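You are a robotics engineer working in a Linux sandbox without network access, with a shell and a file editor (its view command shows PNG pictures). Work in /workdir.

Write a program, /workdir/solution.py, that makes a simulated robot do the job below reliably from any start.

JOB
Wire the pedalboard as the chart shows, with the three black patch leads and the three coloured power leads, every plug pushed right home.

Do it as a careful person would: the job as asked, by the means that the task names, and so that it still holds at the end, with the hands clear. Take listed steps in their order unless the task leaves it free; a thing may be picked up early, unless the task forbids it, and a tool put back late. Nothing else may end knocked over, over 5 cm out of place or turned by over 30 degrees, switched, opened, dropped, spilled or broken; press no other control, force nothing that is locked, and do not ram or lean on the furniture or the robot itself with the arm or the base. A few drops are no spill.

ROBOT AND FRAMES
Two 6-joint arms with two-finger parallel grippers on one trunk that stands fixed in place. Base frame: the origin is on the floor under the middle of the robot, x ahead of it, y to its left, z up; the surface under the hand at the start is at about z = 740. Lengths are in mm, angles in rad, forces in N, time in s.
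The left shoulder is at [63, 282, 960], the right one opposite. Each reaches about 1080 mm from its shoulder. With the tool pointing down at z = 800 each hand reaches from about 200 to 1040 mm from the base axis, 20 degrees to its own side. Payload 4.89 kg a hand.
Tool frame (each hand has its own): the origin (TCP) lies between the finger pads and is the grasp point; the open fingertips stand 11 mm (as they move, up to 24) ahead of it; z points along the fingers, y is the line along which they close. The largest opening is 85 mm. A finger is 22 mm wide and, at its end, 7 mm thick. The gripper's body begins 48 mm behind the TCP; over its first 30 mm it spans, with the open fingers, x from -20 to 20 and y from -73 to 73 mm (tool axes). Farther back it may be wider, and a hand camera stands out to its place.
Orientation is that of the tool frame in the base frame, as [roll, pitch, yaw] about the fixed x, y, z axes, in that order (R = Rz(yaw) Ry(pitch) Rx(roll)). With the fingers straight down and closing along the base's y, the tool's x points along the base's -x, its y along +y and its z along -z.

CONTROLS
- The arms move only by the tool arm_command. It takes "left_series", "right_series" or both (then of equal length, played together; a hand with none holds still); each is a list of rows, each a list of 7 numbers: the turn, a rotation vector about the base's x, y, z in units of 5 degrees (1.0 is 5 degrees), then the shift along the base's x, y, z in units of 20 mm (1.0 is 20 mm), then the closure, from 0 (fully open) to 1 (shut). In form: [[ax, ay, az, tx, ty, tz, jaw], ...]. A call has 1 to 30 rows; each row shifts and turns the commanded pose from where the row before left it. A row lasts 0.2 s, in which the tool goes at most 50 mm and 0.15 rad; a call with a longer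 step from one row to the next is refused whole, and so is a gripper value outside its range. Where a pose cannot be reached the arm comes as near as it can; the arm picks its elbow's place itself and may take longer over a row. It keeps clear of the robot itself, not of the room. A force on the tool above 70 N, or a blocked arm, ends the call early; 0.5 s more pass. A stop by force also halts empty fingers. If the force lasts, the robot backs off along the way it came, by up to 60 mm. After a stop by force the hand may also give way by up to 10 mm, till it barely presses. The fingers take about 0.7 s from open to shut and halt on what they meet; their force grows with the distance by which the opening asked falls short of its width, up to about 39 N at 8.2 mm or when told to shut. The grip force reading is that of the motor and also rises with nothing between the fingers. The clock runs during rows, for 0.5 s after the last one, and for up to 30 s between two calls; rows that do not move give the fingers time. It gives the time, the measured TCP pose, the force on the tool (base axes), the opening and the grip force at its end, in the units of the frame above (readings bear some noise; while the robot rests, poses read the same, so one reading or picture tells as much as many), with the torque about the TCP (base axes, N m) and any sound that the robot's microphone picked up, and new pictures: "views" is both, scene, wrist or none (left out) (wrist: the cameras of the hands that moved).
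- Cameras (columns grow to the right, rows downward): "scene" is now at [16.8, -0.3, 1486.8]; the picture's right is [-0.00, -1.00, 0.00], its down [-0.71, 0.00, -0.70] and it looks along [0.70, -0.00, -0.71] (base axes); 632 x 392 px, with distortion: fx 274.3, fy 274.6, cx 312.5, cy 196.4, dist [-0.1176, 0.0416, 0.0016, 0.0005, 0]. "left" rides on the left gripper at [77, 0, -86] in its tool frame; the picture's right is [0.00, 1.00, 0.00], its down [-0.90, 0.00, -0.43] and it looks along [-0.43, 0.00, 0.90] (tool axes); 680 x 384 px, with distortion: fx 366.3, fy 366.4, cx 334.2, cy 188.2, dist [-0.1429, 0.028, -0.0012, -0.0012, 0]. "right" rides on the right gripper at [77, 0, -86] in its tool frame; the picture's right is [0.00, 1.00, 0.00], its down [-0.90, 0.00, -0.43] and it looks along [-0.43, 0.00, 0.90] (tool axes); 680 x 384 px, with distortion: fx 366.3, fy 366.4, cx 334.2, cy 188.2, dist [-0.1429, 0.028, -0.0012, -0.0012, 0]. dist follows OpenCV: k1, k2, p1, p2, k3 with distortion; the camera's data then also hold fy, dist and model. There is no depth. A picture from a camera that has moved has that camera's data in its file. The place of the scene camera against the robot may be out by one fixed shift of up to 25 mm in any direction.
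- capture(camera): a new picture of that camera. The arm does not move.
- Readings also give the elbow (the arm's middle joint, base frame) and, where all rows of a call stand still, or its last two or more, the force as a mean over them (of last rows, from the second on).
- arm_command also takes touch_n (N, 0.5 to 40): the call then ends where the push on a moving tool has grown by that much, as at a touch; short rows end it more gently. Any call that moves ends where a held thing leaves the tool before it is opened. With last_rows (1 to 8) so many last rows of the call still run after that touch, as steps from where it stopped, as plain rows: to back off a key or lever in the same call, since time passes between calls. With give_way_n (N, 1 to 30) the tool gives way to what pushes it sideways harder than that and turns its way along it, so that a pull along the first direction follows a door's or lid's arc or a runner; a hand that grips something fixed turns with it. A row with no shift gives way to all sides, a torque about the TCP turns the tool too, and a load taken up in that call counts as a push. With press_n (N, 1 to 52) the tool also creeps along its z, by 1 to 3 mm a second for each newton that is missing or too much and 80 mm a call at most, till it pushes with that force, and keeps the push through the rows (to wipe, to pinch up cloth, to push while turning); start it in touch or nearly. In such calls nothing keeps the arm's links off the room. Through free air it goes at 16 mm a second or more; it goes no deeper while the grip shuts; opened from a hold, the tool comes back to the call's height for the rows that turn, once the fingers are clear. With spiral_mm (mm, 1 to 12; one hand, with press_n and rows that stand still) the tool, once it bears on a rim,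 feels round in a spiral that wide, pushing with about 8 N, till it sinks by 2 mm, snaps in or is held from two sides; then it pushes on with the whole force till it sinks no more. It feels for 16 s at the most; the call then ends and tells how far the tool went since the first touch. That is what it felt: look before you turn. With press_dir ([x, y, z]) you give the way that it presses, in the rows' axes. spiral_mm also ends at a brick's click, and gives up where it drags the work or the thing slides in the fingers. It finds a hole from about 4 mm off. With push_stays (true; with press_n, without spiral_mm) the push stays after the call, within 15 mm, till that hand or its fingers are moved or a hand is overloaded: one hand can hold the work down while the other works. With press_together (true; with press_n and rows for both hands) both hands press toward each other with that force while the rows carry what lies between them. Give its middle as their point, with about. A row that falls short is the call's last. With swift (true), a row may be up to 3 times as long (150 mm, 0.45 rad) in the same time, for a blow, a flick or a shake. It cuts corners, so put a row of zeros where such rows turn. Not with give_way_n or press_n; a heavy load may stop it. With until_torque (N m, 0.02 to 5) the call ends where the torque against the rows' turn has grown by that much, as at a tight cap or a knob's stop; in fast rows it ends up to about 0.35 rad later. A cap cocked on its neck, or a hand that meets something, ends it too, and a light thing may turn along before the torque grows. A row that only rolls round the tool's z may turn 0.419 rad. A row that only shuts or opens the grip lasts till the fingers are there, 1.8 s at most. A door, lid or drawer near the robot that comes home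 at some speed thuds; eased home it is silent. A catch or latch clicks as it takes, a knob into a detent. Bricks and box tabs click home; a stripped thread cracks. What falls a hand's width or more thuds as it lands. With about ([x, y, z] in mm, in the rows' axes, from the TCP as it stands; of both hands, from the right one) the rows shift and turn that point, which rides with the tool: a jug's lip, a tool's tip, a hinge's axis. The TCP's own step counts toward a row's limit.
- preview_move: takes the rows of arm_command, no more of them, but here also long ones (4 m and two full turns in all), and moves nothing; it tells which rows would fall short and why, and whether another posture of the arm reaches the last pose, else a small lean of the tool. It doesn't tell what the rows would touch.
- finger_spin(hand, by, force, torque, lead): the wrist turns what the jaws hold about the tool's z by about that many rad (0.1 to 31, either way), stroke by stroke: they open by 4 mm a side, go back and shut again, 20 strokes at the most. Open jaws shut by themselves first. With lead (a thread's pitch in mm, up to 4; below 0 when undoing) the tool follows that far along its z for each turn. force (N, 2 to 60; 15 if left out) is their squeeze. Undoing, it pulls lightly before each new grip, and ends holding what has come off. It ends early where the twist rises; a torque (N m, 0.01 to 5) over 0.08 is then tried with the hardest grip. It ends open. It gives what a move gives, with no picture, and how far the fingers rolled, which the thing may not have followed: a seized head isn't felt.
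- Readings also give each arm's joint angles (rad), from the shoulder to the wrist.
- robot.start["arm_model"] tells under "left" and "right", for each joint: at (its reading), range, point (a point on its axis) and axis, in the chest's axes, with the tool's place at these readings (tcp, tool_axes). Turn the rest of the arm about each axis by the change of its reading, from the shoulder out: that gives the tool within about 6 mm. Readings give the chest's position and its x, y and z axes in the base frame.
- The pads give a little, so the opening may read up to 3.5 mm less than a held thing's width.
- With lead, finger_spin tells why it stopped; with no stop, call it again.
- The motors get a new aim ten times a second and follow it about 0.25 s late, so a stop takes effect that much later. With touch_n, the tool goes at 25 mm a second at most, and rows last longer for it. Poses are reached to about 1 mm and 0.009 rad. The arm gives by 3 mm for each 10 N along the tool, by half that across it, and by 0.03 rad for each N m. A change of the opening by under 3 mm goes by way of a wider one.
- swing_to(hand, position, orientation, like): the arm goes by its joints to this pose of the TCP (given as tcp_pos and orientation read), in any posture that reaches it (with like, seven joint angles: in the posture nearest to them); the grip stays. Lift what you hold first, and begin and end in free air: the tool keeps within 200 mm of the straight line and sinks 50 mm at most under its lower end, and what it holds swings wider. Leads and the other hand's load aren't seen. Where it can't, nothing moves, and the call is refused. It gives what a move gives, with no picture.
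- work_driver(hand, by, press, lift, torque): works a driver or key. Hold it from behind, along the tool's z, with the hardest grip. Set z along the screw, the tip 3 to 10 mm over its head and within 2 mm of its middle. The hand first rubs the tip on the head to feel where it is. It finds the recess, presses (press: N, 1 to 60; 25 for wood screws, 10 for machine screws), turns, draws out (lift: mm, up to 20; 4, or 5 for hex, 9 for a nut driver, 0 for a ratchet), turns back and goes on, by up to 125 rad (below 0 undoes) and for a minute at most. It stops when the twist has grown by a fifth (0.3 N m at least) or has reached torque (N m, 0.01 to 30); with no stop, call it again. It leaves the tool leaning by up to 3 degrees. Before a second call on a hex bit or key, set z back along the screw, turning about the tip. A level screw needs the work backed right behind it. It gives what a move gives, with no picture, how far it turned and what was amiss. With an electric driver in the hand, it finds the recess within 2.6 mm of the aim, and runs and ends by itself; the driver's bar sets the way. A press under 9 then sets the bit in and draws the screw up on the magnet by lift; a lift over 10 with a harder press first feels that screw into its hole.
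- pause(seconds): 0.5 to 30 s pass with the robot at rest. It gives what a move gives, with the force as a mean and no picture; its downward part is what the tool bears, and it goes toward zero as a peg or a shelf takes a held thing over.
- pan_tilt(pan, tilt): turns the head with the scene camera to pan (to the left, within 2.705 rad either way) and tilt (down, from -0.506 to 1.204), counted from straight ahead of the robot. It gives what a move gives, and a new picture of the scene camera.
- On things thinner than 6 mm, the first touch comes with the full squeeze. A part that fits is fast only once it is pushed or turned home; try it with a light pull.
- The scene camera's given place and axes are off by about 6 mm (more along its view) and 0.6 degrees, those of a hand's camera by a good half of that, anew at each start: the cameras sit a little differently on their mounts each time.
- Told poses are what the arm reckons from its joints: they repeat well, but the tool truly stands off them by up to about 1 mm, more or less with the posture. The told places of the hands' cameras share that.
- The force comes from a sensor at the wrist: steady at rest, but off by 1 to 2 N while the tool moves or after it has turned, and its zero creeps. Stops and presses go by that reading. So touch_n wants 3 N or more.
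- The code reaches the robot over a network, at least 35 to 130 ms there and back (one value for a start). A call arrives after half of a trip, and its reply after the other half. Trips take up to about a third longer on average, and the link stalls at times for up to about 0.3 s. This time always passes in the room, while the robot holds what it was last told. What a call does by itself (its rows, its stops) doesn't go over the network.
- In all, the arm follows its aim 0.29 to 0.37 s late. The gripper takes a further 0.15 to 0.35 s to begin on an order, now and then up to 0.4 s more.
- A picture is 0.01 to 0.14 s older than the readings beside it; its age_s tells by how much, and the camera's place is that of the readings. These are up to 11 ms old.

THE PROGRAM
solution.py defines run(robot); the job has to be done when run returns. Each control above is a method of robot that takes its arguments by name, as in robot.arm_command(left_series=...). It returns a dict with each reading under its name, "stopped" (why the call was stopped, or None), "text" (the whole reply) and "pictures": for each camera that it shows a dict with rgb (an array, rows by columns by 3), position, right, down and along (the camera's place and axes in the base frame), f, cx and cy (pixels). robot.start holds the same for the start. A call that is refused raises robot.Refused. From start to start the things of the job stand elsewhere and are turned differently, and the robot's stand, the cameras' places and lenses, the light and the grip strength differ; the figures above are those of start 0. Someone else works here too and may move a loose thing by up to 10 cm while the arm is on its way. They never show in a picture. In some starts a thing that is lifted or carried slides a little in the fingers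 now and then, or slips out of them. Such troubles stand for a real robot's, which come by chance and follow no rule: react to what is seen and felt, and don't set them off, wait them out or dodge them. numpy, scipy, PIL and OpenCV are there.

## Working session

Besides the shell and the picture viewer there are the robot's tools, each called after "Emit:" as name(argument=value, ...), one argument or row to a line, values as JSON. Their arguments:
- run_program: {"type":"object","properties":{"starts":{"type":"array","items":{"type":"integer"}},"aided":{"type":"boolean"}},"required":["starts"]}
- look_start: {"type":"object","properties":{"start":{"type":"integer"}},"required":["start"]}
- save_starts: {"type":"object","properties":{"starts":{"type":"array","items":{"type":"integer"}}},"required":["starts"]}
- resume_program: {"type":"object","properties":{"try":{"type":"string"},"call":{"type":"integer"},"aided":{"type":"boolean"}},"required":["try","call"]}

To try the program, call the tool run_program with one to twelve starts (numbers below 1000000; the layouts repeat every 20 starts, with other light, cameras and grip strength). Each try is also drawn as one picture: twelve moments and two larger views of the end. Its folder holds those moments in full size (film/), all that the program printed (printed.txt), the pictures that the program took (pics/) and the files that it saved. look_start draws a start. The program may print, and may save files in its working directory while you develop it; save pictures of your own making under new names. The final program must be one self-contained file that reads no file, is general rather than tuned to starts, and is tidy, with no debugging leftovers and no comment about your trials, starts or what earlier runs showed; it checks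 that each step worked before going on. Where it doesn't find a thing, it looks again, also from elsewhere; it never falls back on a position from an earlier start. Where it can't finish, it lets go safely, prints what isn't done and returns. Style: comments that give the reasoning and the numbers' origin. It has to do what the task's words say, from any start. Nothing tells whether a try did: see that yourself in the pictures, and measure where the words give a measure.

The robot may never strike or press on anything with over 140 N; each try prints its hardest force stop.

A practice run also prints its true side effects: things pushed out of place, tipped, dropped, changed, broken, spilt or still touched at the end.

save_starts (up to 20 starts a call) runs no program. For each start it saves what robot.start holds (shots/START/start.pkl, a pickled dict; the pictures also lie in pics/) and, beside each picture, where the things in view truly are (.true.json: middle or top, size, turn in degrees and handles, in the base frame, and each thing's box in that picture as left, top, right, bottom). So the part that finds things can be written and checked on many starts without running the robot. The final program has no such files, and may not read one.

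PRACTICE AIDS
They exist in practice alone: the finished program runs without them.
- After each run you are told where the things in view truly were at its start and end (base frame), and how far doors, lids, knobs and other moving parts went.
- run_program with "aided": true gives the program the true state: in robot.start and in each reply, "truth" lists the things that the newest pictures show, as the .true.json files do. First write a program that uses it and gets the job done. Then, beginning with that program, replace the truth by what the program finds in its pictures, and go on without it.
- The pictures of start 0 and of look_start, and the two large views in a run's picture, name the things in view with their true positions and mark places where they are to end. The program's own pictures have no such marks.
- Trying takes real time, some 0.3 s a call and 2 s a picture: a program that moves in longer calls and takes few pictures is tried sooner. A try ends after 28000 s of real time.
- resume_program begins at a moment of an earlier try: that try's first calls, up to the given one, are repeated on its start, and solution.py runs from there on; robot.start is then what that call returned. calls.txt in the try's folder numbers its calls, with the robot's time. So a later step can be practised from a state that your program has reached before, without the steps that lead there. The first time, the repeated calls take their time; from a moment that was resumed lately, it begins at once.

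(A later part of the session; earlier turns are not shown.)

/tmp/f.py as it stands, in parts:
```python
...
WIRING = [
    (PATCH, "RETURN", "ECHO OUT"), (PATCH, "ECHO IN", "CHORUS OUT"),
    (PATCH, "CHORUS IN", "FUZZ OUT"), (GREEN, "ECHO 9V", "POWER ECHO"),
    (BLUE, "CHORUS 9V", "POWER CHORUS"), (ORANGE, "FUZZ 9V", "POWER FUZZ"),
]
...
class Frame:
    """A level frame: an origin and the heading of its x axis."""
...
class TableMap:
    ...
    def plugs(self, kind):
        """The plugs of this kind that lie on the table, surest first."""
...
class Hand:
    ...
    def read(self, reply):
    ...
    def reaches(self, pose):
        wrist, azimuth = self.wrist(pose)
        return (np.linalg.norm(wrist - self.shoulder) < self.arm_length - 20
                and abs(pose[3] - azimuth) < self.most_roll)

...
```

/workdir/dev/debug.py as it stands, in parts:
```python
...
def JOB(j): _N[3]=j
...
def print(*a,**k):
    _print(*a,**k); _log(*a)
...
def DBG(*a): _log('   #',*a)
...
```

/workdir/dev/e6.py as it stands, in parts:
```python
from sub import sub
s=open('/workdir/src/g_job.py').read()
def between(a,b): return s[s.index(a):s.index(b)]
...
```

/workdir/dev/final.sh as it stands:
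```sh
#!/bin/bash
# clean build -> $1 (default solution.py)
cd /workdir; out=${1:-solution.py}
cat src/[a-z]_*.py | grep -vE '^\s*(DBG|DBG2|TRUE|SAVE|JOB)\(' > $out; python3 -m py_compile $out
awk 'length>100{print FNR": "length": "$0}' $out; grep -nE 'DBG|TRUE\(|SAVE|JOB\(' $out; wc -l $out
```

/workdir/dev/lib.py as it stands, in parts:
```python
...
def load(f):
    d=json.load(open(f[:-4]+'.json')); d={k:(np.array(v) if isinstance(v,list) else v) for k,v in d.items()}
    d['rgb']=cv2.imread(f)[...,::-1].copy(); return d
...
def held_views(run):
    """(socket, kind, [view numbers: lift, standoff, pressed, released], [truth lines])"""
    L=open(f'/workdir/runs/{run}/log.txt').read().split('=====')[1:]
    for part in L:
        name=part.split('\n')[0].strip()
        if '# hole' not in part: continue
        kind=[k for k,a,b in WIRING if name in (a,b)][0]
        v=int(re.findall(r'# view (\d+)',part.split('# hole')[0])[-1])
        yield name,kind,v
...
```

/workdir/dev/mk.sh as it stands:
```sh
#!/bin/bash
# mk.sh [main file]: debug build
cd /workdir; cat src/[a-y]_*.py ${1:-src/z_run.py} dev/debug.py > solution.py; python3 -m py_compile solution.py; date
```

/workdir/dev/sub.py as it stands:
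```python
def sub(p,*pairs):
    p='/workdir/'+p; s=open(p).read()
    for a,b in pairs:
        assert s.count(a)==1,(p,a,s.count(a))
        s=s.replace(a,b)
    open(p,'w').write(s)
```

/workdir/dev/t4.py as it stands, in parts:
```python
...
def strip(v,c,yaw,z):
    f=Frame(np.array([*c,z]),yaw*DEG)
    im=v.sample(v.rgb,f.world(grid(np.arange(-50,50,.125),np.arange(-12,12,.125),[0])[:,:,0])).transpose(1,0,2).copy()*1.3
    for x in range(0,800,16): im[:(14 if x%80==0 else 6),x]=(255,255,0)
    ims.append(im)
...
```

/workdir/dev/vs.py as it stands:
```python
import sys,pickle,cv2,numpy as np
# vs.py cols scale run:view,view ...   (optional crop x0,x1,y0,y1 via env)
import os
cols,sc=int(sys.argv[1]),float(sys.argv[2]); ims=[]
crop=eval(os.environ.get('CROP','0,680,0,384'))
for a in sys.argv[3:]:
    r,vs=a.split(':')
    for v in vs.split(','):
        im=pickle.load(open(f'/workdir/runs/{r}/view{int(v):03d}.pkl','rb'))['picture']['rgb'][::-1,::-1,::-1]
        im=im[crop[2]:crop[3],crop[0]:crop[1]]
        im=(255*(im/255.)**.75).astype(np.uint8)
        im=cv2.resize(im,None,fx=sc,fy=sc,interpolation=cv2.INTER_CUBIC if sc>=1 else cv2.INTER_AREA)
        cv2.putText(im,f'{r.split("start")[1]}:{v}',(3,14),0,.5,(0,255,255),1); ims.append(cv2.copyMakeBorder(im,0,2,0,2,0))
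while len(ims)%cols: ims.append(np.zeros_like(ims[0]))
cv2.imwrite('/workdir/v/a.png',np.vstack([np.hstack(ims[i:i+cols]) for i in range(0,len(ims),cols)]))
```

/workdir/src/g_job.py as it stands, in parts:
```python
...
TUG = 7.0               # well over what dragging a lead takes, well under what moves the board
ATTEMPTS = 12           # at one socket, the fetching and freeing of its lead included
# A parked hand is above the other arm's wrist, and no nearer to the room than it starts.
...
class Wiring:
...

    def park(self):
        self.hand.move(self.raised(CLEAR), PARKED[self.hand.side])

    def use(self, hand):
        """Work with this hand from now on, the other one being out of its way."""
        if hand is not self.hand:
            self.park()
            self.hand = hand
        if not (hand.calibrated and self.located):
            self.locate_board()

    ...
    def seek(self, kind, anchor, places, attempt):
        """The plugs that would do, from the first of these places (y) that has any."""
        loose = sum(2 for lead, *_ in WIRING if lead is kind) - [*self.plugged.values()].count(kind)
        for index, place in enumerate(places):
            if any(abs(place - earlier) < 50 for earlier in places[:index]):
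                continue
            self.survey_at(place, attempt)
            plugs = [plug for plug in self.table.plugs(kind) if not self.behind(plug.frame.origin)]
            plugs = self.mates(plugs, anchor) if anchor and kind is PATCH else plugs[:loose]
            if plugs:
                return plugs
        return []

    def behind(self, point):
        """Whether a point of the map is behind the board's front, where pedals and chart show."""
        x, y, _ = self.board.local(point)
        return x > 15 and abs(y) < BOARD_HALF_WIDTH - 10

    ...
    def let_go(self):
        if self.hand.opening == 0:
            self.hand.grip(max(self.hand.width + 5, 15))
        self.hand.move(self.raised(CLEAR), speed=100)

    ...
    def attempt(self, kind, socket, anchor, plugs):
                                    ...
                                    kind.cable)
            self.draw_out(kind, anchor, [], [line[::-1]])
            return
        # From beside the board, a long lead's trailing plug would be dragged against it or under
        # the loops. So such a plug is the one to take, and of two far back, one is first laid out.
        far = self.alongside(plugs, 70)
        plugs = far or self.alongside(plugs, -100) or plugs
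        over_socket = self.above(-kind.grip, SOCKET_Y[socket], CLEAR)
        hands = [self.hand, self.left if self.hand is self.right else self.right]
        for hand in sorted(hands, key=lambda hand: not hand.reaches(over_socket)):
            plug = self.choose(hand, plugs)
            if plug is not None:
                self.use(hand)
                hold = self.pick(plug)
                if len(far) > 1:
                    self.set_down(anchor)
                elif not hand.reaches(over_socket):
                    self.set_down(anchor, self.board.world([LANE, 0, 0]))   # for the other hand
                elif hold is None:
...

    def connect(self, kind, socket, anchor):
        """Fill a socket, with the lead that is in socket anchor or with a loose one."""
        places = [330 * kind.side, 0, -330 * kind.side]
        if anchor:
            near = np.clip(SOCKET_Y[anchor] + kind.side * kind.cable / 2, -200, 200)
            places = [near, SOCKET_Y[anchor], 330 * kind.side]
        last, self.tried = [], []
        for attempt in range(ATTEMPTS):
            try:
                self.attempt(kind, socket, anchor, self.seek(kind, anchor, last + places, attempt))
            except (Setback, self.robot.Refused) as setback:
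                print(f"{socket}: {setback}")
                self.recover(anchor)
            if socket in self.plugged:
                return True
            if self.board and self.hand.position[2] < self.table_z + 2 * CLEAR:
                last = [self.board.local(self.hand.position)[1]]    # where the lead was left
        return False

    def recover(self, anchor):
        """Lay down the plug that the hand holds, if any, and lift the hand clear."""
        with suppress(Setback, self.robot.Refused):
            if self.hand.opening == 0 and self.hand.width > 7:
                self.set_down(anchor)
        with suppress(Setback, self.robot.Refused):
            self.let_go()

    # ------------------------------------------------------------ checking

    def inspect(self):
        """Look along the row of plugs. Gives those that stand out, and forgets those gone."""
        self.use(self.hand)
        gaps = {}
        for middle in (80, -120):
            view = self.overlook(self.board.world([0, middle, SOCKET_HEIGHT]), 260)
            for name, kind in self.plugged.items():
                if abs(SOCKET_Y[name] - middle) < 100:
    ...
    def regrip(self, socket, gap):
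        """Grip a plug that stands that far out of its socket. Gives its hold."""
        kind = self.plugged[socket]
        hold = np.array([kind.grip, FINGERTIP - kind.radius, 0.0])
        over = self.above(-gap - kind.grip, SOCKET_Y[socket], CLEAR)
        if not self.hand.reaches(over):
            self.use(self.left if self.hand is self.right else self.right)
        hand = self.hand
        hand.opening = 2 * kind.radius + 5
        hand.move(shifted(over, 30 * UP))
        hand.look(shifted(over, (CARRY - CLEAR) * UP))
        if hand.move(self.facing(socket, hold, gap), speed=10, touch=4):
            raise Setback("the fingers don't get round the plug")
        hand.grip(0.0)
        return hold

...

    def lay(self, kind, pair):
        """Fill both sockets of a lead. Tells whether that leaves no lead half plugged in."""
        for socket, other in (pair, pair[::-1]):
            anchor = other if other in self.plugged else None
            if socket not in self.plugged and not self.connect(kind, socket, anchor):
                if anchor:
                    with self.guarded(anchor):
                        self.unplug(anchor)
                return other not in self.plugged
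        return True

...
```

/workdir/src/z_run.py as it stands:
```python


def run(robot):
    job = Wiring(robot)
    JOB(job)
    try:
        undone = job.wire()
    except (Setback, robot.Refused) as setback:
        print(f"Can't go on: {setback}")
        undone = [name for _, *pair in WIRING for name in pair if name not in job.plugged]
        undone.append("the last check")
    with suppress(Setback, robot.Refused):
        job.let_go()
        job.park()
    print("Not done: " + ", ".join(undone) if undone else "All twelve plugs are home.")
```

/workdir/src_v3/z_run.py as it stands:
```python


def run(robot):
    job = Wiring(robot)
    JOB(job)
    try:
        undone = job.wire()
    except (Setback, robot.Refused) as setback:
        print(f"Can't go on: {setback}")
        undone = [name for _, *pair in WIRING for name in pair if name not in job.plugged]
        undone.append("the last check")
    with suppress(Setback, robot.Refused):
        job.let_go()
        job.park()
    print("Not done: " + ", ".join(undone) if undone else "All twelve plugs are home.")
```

```bash
cd /workdir && cat > /tmp/e.py <<'E'
exec(open('/workdir/dev/sub.py').read())
s=open('/workdir/src/g_job.py').read()
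s=s[:s.index('    def lay(self')]+'''    def mend(self, step, socket, *arguments):
        """Do a step on a plug that is in its socket, and let go of the plug if the step fails."""
        try:
            step(socket, *arguments)
        except (Setback, self.robot.Refused) as setback:
            print(f"{socket}: {setback}")
            self.let_go()

    def lay(self, kind, pair):
        """Fill both sockets of a lead. If its second plug can't be had, it is begun anew once."""
        for anew in (False, True):
            for socket in pair:
                if anew and socket in self.plugged:
                    self.mend(self.unplug, socket)
            if self.connect(kind, *pair) and self.connect(kind, *pair[::-1]):
                return True
        return False

    def wire(self):
        """Do the job, check it and mend what the check shows. Gives the sockets not done."""
        for _ in range(3):
            stuck = None
            for kind, *pair in WIRING:
                # A half-plugged lead's loose plug must not pass for another lead's.
                if kind is not stuck and not self.lay(kind, pair):
                    stuck = kind
            DBG('=====', 'inspect')
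            proud = self.inspect()
            undone = [name for _, *pair in WIRING for name in pair
                      if name in proud or name not in self.plugged]
            if not undone:
                break
            for socket, gap in proud.items():
                self.mend(self.push_again, socket, gap)
        return undone
'''
open('/workdir/src/g_job.py','w').write(s)
sub('src/g_job.py',
('''    def connect(self, kind, socket, anchor):
        """Fill a socket, with the lead that is in socket anchor or with a loose one."""
''','''    def connect(self, kind, socket, other):
        """Fill a socket, with the lead that is in the other one, or else with a loose lead."""
        if socket in self.plugged:
            return True
        DBG('=====', socket)
        anchor = other if other in self.plugged else None
'''),
('''        if not self.hand.reaches(over):
            self.use(self.left if self.hand is self.right else self.right)
''','''        self.use(self.hand if self.hand.reaches(over) else self.idle())
'''),
('''        hands = [self.hand, self.left if self.hand is self.right else self.right]
        for hand in sorted(hands, key=lambda hand: not hand.reaches(over_socket)):
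''','''        for hand in sorted([self.hand, self.idle()], key=lambda h: not h.reaches(over_socket)):
'''),
('''    def park(self):
''','''    def idle(self):
        return self.left if self.hand is self.right else self.right

    def park(self):
'''),
('''    # ------------------------------------------------------------ checking
''','''    # ------------------------------------------------------------ checking and mending
'''),
('ATTEMPTS = 12 ','ATTEMPTS = 10 '))
E
python3 /tmp/e.py; cat > dev/rs.py <<'E'
# rs.py run call [code]: debug build that resumes with the state of that moment
import sys,re,glob,pickle,subprocess
run,call=sys.argv[1],int(sys.argv[2]); code=sys.argv[3] if len(sys.argv)>3 else 'pass'
L=open(f'/workdir/runs/{run}/log.txt').read().split(f'\n> {call+1} ')[0]
done=[p.split('\n')[0].strip() for p in L.split('=====')[1:] if re.search(r'# gap -?\d',p)]
M={}
for f in sorted(glob.glob(f'/workdir/runs/{run}/view*.pkl')):
    d=pickle.load(open(f,'rb'))
    if d['call']>call: break
    M[d['side']]=d['mount'].tolist(); side=d['side']; B=d['board']
m=open('/workdir/src/z_run.py').read().replace('    JOB(job)\n',f'''    JOB(job)
    job.plugged={{n:k for k,*p in WIRING for n in p if n in {done}}}
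    for s,m in {M}.items():
        h=getattr(job,s); h.mount=np.array(m); h.calibrated=any(m)
    job.hand=job.{side}; job.board=Frame(np.array({B[0].tolist()}),{float(B[1])}); job.located=True; job.table_z={float(B[0][2])}
    {code}
''')
open('/workdir/dev/main_rs.py','w').write(m); print(done,side)
subprocess.run(['/workdir/dev/mk.sh','dev/main_rs.py'])
E
python3 dev/rs.py 017_start45 206 'globals()["ATTEMPTS"]=5; job.survey_at(-100,0); job.mend(job.unplug,"CHORUS 9V")'; dev/final.sh /tmp/f.py
```

```text
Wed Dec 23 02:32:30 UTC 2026
['RETURN', 'ECHO OUT', 'ECHO IN', 'CHORUS OUT', 'CHORUS IN', 'FUZZ OUT', 'ECHO 9V', 'POWER ECHO', 'CHORUS 9V'] right
1447 /tmp/f.py
```

Emit:
resume_program(
  try="runs/017_start45",
  call=206,
)

```text
start 45: the program ran to its end; ended at 856 s after 151 calls; force stops 0; side effects: none; picture: runs/018_start45/film.png
truly, at the start (base frame, mm): black patch lead middle [514.0, 174.0, 744.0]; patch plug middle [599.0, 215.0, 746.0], turned -74.0 degrees; patch plug middle [608.0, 182.0, 746.0], turned -74.0 degrees; black patch lead middle [705.0, 337.0, 744.0]; patch plug middle [799.0, 336.0, 746.0], turned -101.0 degrees; patch plug middle [793.0, 302.0, 746.0], turned -101.0 degrees; black patch lead middle [573.0, 373.0, 744.0]; patch plug middle [658.0, 412.0, 746.0], turned -76.0 degrees; patch plug middle [667.0, 379.0, 746.0], turned -76.0 degrees; green power lead middle [563.0, -290.0, 743.0]; green power plug middle [652.0, -304.0, 745.0], turned -110.0 degrees; green power plug middle [640.0, -336.0, 745.0], turned -110.0 degrees; blue power lead middle [711.0, -375.0, 742.0]; blue power plug middle [828.0, -351.0, 745.0], turned -87.0 degrees; blue power plug middle [830.0, -385.0, 745.0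], turned -87.0 degrees; orange power lead middle [760.0, -427.0, 742.0]
truly, at the end (base frame, mm): black patch lead middle [591.0, -128.0, 766.0]; patch plug middle [676.0, -152.0, 783.0], turned -90.0 degrees; patch plug middle [676.0, -105.0, 783.0], turned -89.0 degrees; black patch lead middle [581.0, 79.0, 772.0]; patch plug middle [673.0, 105.0, 783.0], turned -89.0 degrees; patch plug middle [673.0, 60.0, 783.0], turned -89.0 degrees; black patch lead middle [582.0, -25.0, 778.0]; patch plug middle [674.0, 0.0, 783.0], turned -89.0 degrees; patch plug middle [675.0, -45.0, 783.0], turned -89.0 degrees; green power lead middle [597.0, -131.0, 771.0]; green power plug middle [671.0, -184.0, 783.0], turned -90.0 degrees; green power plug middle [670.0, -76.0, 783.0], turned -89.0 degrees; blue power lead middle [583.0, -95.0, 773.0]; blue power plug middle [672.0, -214.0, 783.0], turned -89.0 degrees; blue power plug middle [668.0, 30.0, 783.0], turned -89.0 degrees; orange power lead middle [569.0, -55.0, 770.0]
POWER CHORUS: something keeps the fingers from closing round the plug
POWER CHORUS: the fingers shut on nothing
All twelve plugs are home.
```

```bash
cd /workdir && awk '/===== unplug/,/===== CHORUS 9V/' runs/018_start45/log.txt | cut -c1-170; python3 dev/brief.py -a '018_*' | sed 's/ h\[[^]]*\] [-0-9.]*//g; s/hole \[[^]]*\] //g' | cut -c1-500; grep -E 'option|===' runs/018_start45/log.txt | tr '\n' ' '
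```

```text
   # ===== unplug
> 3 t=479.2 r=8 arm r n=6  p=[665.9, 29.8, 886.2] F=[0.5, 0.5, -0.1] w=14.8 g=0.1  
> 4 t=480.6 r=10 arm r n=3  p=[665.6, 29.3, 823.9] F=[0.0, 0.0, 0.6] w=14.8 g=0.1  
   # view 3
> 5 t=483.5 r=13 arm r n=11 {'touch_n': 4.0} p=[665.5, 29.2, 802.1] F=[0.1, 0.0, 0.2] w=14.8 g=0.1  
> 6 t=484.9 r=16 arm r n=1  p=[665.5, 29.5, 802.2] F=[0.0, 1.3, -0.4] w=10.1 g=21.1  
> 7 t=488.7 r=29 arm r n=15  p=[631.5, 29.2, 802.1] F=[0.6, -0.1, -0.5] w=9.5 g=20.9  {'heard': 'pop'}
> 8 t=495.5 r=52 arm r n=30 {'touch_n': 7.0} p=[506.1, 27.2, 823.8] F=[-0.1, -0.7, 0.2] w=9.5 g=20.6  
> 9 t=498.8 r=60 arm r n=13 {'touch_n': 7.0} p=[440.7, 25.3, 824.1] F=[-0.1, 0.1, -0.1] w=9.5 g=21.1  
> 10 t=499.8 r=61 arm r n=1  p=[440.8, 25.2, 824.0] F=[0.3, 0.4, -0.2] w=9.5 g=21.2  
> 11 t=506.6 r=77 arm r n=30 {'touch_n': 7.0} p=[444.2, -124.7, 823.7] F=[-0.1, 0.1, -0.5] w=9.5 g=20.9  
> 12 t=512.1 r=90 arm r n=24 {'touch_n': 7.0} p=[446.0, -244.5, 823.8] F=[0.5, -0.4, 0.3] w=9.5 g=20.6  
> 13 t=516.1 r=99 arm r n=16 {'touch_n': 4.0} p=[446.5, -244.5, 765.7] F=[-0.4, -0.1, 0.5] w=9.5 g=20.6  
> 14 t=517.7 r=102 arm r n=1  p=[446.4, -244.5, 765.8] F=[-0.4, -0.1, 0.7] w=34.7 g=0.1  
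> 15 t=519.4 r=104 arm r n=5  p=[446.5, -244.4, 856.1] F=[-0.7, 0.6, -0.6] w=34.7 g=0.0  
   # ===== CHORUS 9V
## 018_start45
v2 
unplug: v3 <pop> 
CHORUS 9V: v10 [pinch 0.3 w10.1] v11 v12 push(4 lack 0.0 F13.1) v13 gap0.29 
POWER CHORUS: v16 [pinch 9.0 w5.3] {something keeps the fingers from closing round the plug} v18 CABLE 12.0 0 v19 [pinch 0.7 w2.8] v25 [pinch 15.0 w0.0] {the fingers shut on nothing} v27 PIN 0.0 0 v28 [pinch 0.1 w5.3] v31 [pinch 0.2 w9.5] v32 v33 push(3 lack 0.3 F9.8) v34 gap-0.1 
FUZZ 9V: v38 [pinch 0.4 w10.1] v39 v43 [pinch 0.2 w10.1] v44 v45 push(4 lack -0.1 F12.1) v46 gap0.29 
POWER FUZZ: v49 [pinch 0.2 w9.5] v50 v51 push(3 lack -0.0 F12.3) v52 gap-0.1 
inspect: v54 0.3 0.2 0.2 0.3 0.5 0.9 0.3 0.4 0.5 0.3 0.2 0.5 {All twelve plugs are home.} 
> 151 t=855.8 r=765 arm r n= F 13.1 9.8 12.1 12.3
   # ===== unplug    # ===== CHORUS 9V    # option [-223.6 -201.1] 3 1.04 0 0    # option [-95.9 -82. ] 4 0.65 160 0    # ===== POWER CHORUS    # option [-110.9  -29.1] -108 1.05 0 3    # option [-105.9  -29.5] -107 0.91 214 3    # option [-105.9  -29.5] -107 0.91 214 3    # option [-137.3  -13.1] -107 0.93 85 0    # option [-137.4  -12.6] -108 0.95 188 0    # option [-137.4  -12.6] -108 0.95 188 0    # option [-185.3  -34.4] -108 1.07 0 0    # ===== FUZZ 9V    # option [ 232.9 -402.6] -1 1.03 1 0    # option [ 231.4 -368.6] -1 1.02 3 0    # option [ 192.7 -399.3] 9 1.01 14 0    # ===== POWER FUZZ    # option [-212.3 -224.3] -133 1.02 1 0    # ===== inspect 
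```

```bash
cd /workdir && python3 dev/vs.py 3 0.9 018_start45:4,14,15,16,19,21,25,28,54
```

```text
(no output)
```

View /workdir/v/a.png

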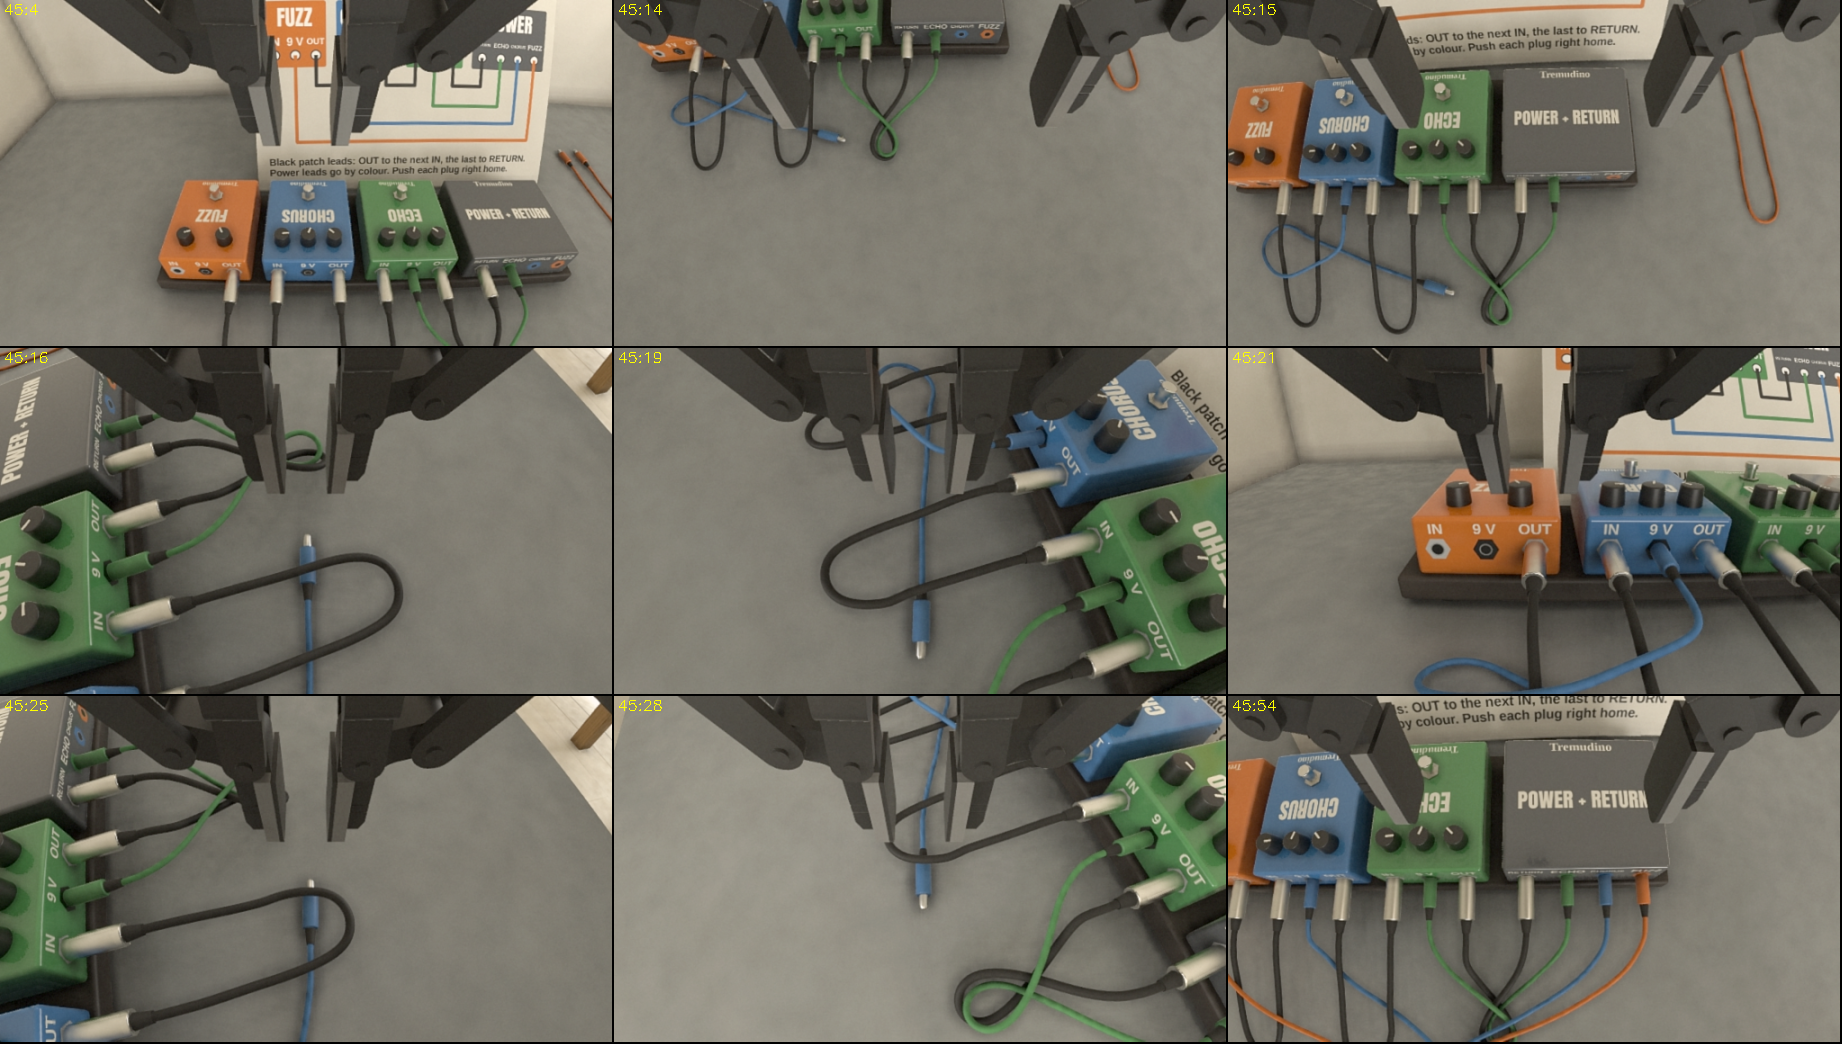

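```bash
cd /workdir && timeout 550 python3 dev/det.py '01[45]_*' 9 2>&1 | tail -12; dev/mk.sh
```

```text
patch 69 score [0.84 0.88 0.89 1.07] signs [[0.58, 0.6, 0.81], [0.78, 0.82, 0.91], [0.71, 0.75, 0.87]]
green 21 score [0.92 0.97 1.04 1.09] signs [[0.64, 0.68, 0.82], [0.9, 0.91, 0.97], [0.66, 0.71, 0.89]]
blue 60 score [0.96 0.99 1.01 1.04] signs [[0.74, 0.74, 0.78], [0.61, 0.84, 0.95], [0.64, 0.68, 0.8]]
orange 28 score [0.86 0.87 0.93 1.02] signs [[0.61, 0.61, 0.76], [0.79, 0.81, 0.94], [0.67, 0.68, 0.79]]
58
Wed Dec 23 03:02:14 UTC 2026
```

```bash
cd /workdir && cat dev/det.py
```

```text
from lib import *
import lib
# per-view detector test against the truth: det.py run-glob [step]
from multiprocessing import Pool
KINDS={'patch':PATCH,'green':GREEN,'blue':BLUE,'orange':ORANGE}
def one(f):
    v=lv(f); d=v.d
    if v.board is None or not d['truth'] or d['axes'][2,2]>-.85 or 0<d['width']<13.5: return []
    if d['width']<50 and abs(v.board.local(d['position'])[0]+18)<10: return []
    B=v.board; c=v.cast([[340,150]],745*UP,UP)[0]; far=d['width']>50
    hid=[box([BOARD_FRONT, BOARD_BACK], [-BOARD_HALF_WIDTH, BOARD_HALF_WIDTH],[0, PEDAL_FOOT]),box([0, PEDAL_DEPTH + 4], [-224, 224], [PEDAL_FOOT, PEDAL_TOP + 2]),box([-40,0],[-215,215],[35,51])]
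    m=TableMap([v],(c+box([-220,220],[-380,380],[0])) if far else d['position']+box([-90,90],[-90,90],[0]),B.origin[2],[B.world(h) for h in hid])
    res=[]
    for key,k in KINDS.items():
        T=[np.array(t['centre']) for t in d['truth'] if key in t['name'] and 'plug' in t['name']]
        sg=[]; lib.DBG2=lambda *a:sg.append(a)
        P=[p for p in m.plugs(k) if not(B.local(p.frame.origin)[0]>10 and abs(B.local(p.frame.origin)[1])<225)]; C=[p.frame.world([(k.pin-k.body-10)/2,0,0]) for p in P]
        def crop(c):
            pts=c+grid(np.arange(40,-40,-.6),np.arange(40,-40,-.6),[0])[:,:,0]; pts[...,2]=745
            return 255*(v.sample(v.rgb,pts)/255)**.75
        def sign(o): return min(sg,key=lambda a:np.linalg.norm(a[1]-o))[3] if sg else None
        for t in T:
            if t[2]>760 or m.at(m.seen.astype(float),t+box([-1,0,1],[-1,0,1],[0])*(k.body+4)).min()<1: continue
            hit=[p for p,c in zip(P,C) if np.linalg.norm((c-t)[:2])<7]
            if hit: res.append(('ok',key,f,hit[0].score,sign(hit[0].frame.origin),None))
            else: res.append(('miss',key,f,0,[a[3] for a in sg if np.linalg.norm(a[1]-t)<20][:3],crop(t)))
        for p,c in zip(P,C):
            if all(np.linalg.norm((c-t)[:2])>=7 for t in T) and (len(d['truth'])<16 or len(T)==(6 if k is PATCH else 2) or p.score<.85): res.append(('false',key,f,p.score,sign(p.frame.origin),crop(c)))
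    return res
fs=sorted(glob.glob(f'/workdir/runs/{sys.argv[1]}/view*.pkl'))
fs=[f for f in fs if not('013_start8' in f and 125<int(f[-7:-4])<235)][::int(sys.argv[2])]
R=sum(Pool(2).map(one,fs),[])
for key in KINDS:
    ok=[r for r in R if r[:2]==('ok',key)]
    if ok: print(key,len(ok),'score',np.percentile([r[3] for r in ok],[0,3,10,50]),'signs',np.percentile([r[4] for r in ok],[0,3,50],axis=0).T.round(2).tolist())
bad=sorted([r for r in R if r[0]!='ok'],key=lambda r:r[:2]); ims=[]
print(len(bad)); pickle.dump(bad,open('/tmp/bad.pkl','wb'))
for i,r in enumerate(bad[::max(1,-(-len(bad)//48))]):
    im=np.ascontiguousarray(r[5].astype(np.uint8)); cv2.putText(im,f"{r[0][0]} {r[1][:3]} {r[2].split('start')[1].replace('/view',':')[:-4]}",(1,10),0,.38,(255,255,0),1)
    s=r[4] if r[0]=='false' else (max(r[4],key=sum) if r[4] else '')
    cv2.putText(im,' '.join(map(str,s)),(1,128),0,.38,(255,255,0),1); ims.append(im)
if ims: tile(ims,12,'/workdir/v/b.png')
```

View /workdir/v/b.png

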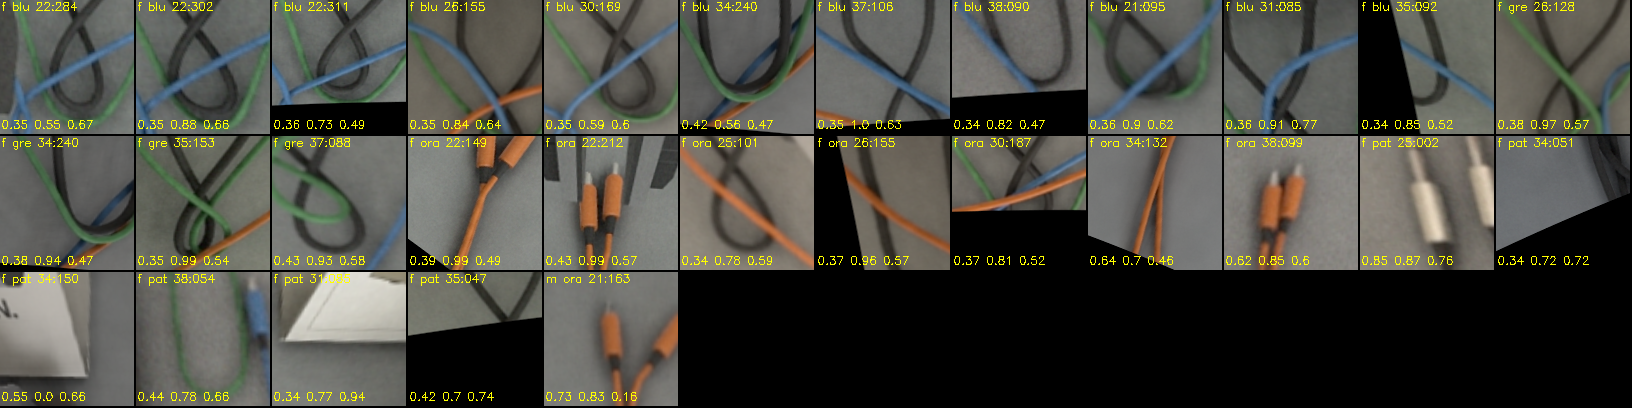

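```bash
cd /workdir && cat > /tmp/e.py <<'E'
exec(open('/workdir/dev/sub.py').read())
sub('src/g_job.py',
('''        for index, place in enumerate(places):
''','''        # A plain plug scores over 0.8. A half-hidden one scores no better than crossing cables do,
        # so such a match counts only now and then.
        least = 0.0 if attempt % 3 == 2 else 0.7
        for index, place in enumerate(places):
'''),
('''            plugs = [plug for plug in self.table.plugs(kind) if not self.behind(plug.frame.origin)]
''','''            plugs = [plug for plug in self.table.plugs(kind)
                     if plug.score > least and not self.behind(plug.frame.origin)]
'''))
E
python3 /tmp/e.py; dev/final.sh /tmp/f.py; dev/mk.sh
```

```text
1451 /tmp/f.py
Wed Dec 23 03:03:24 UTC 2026
```

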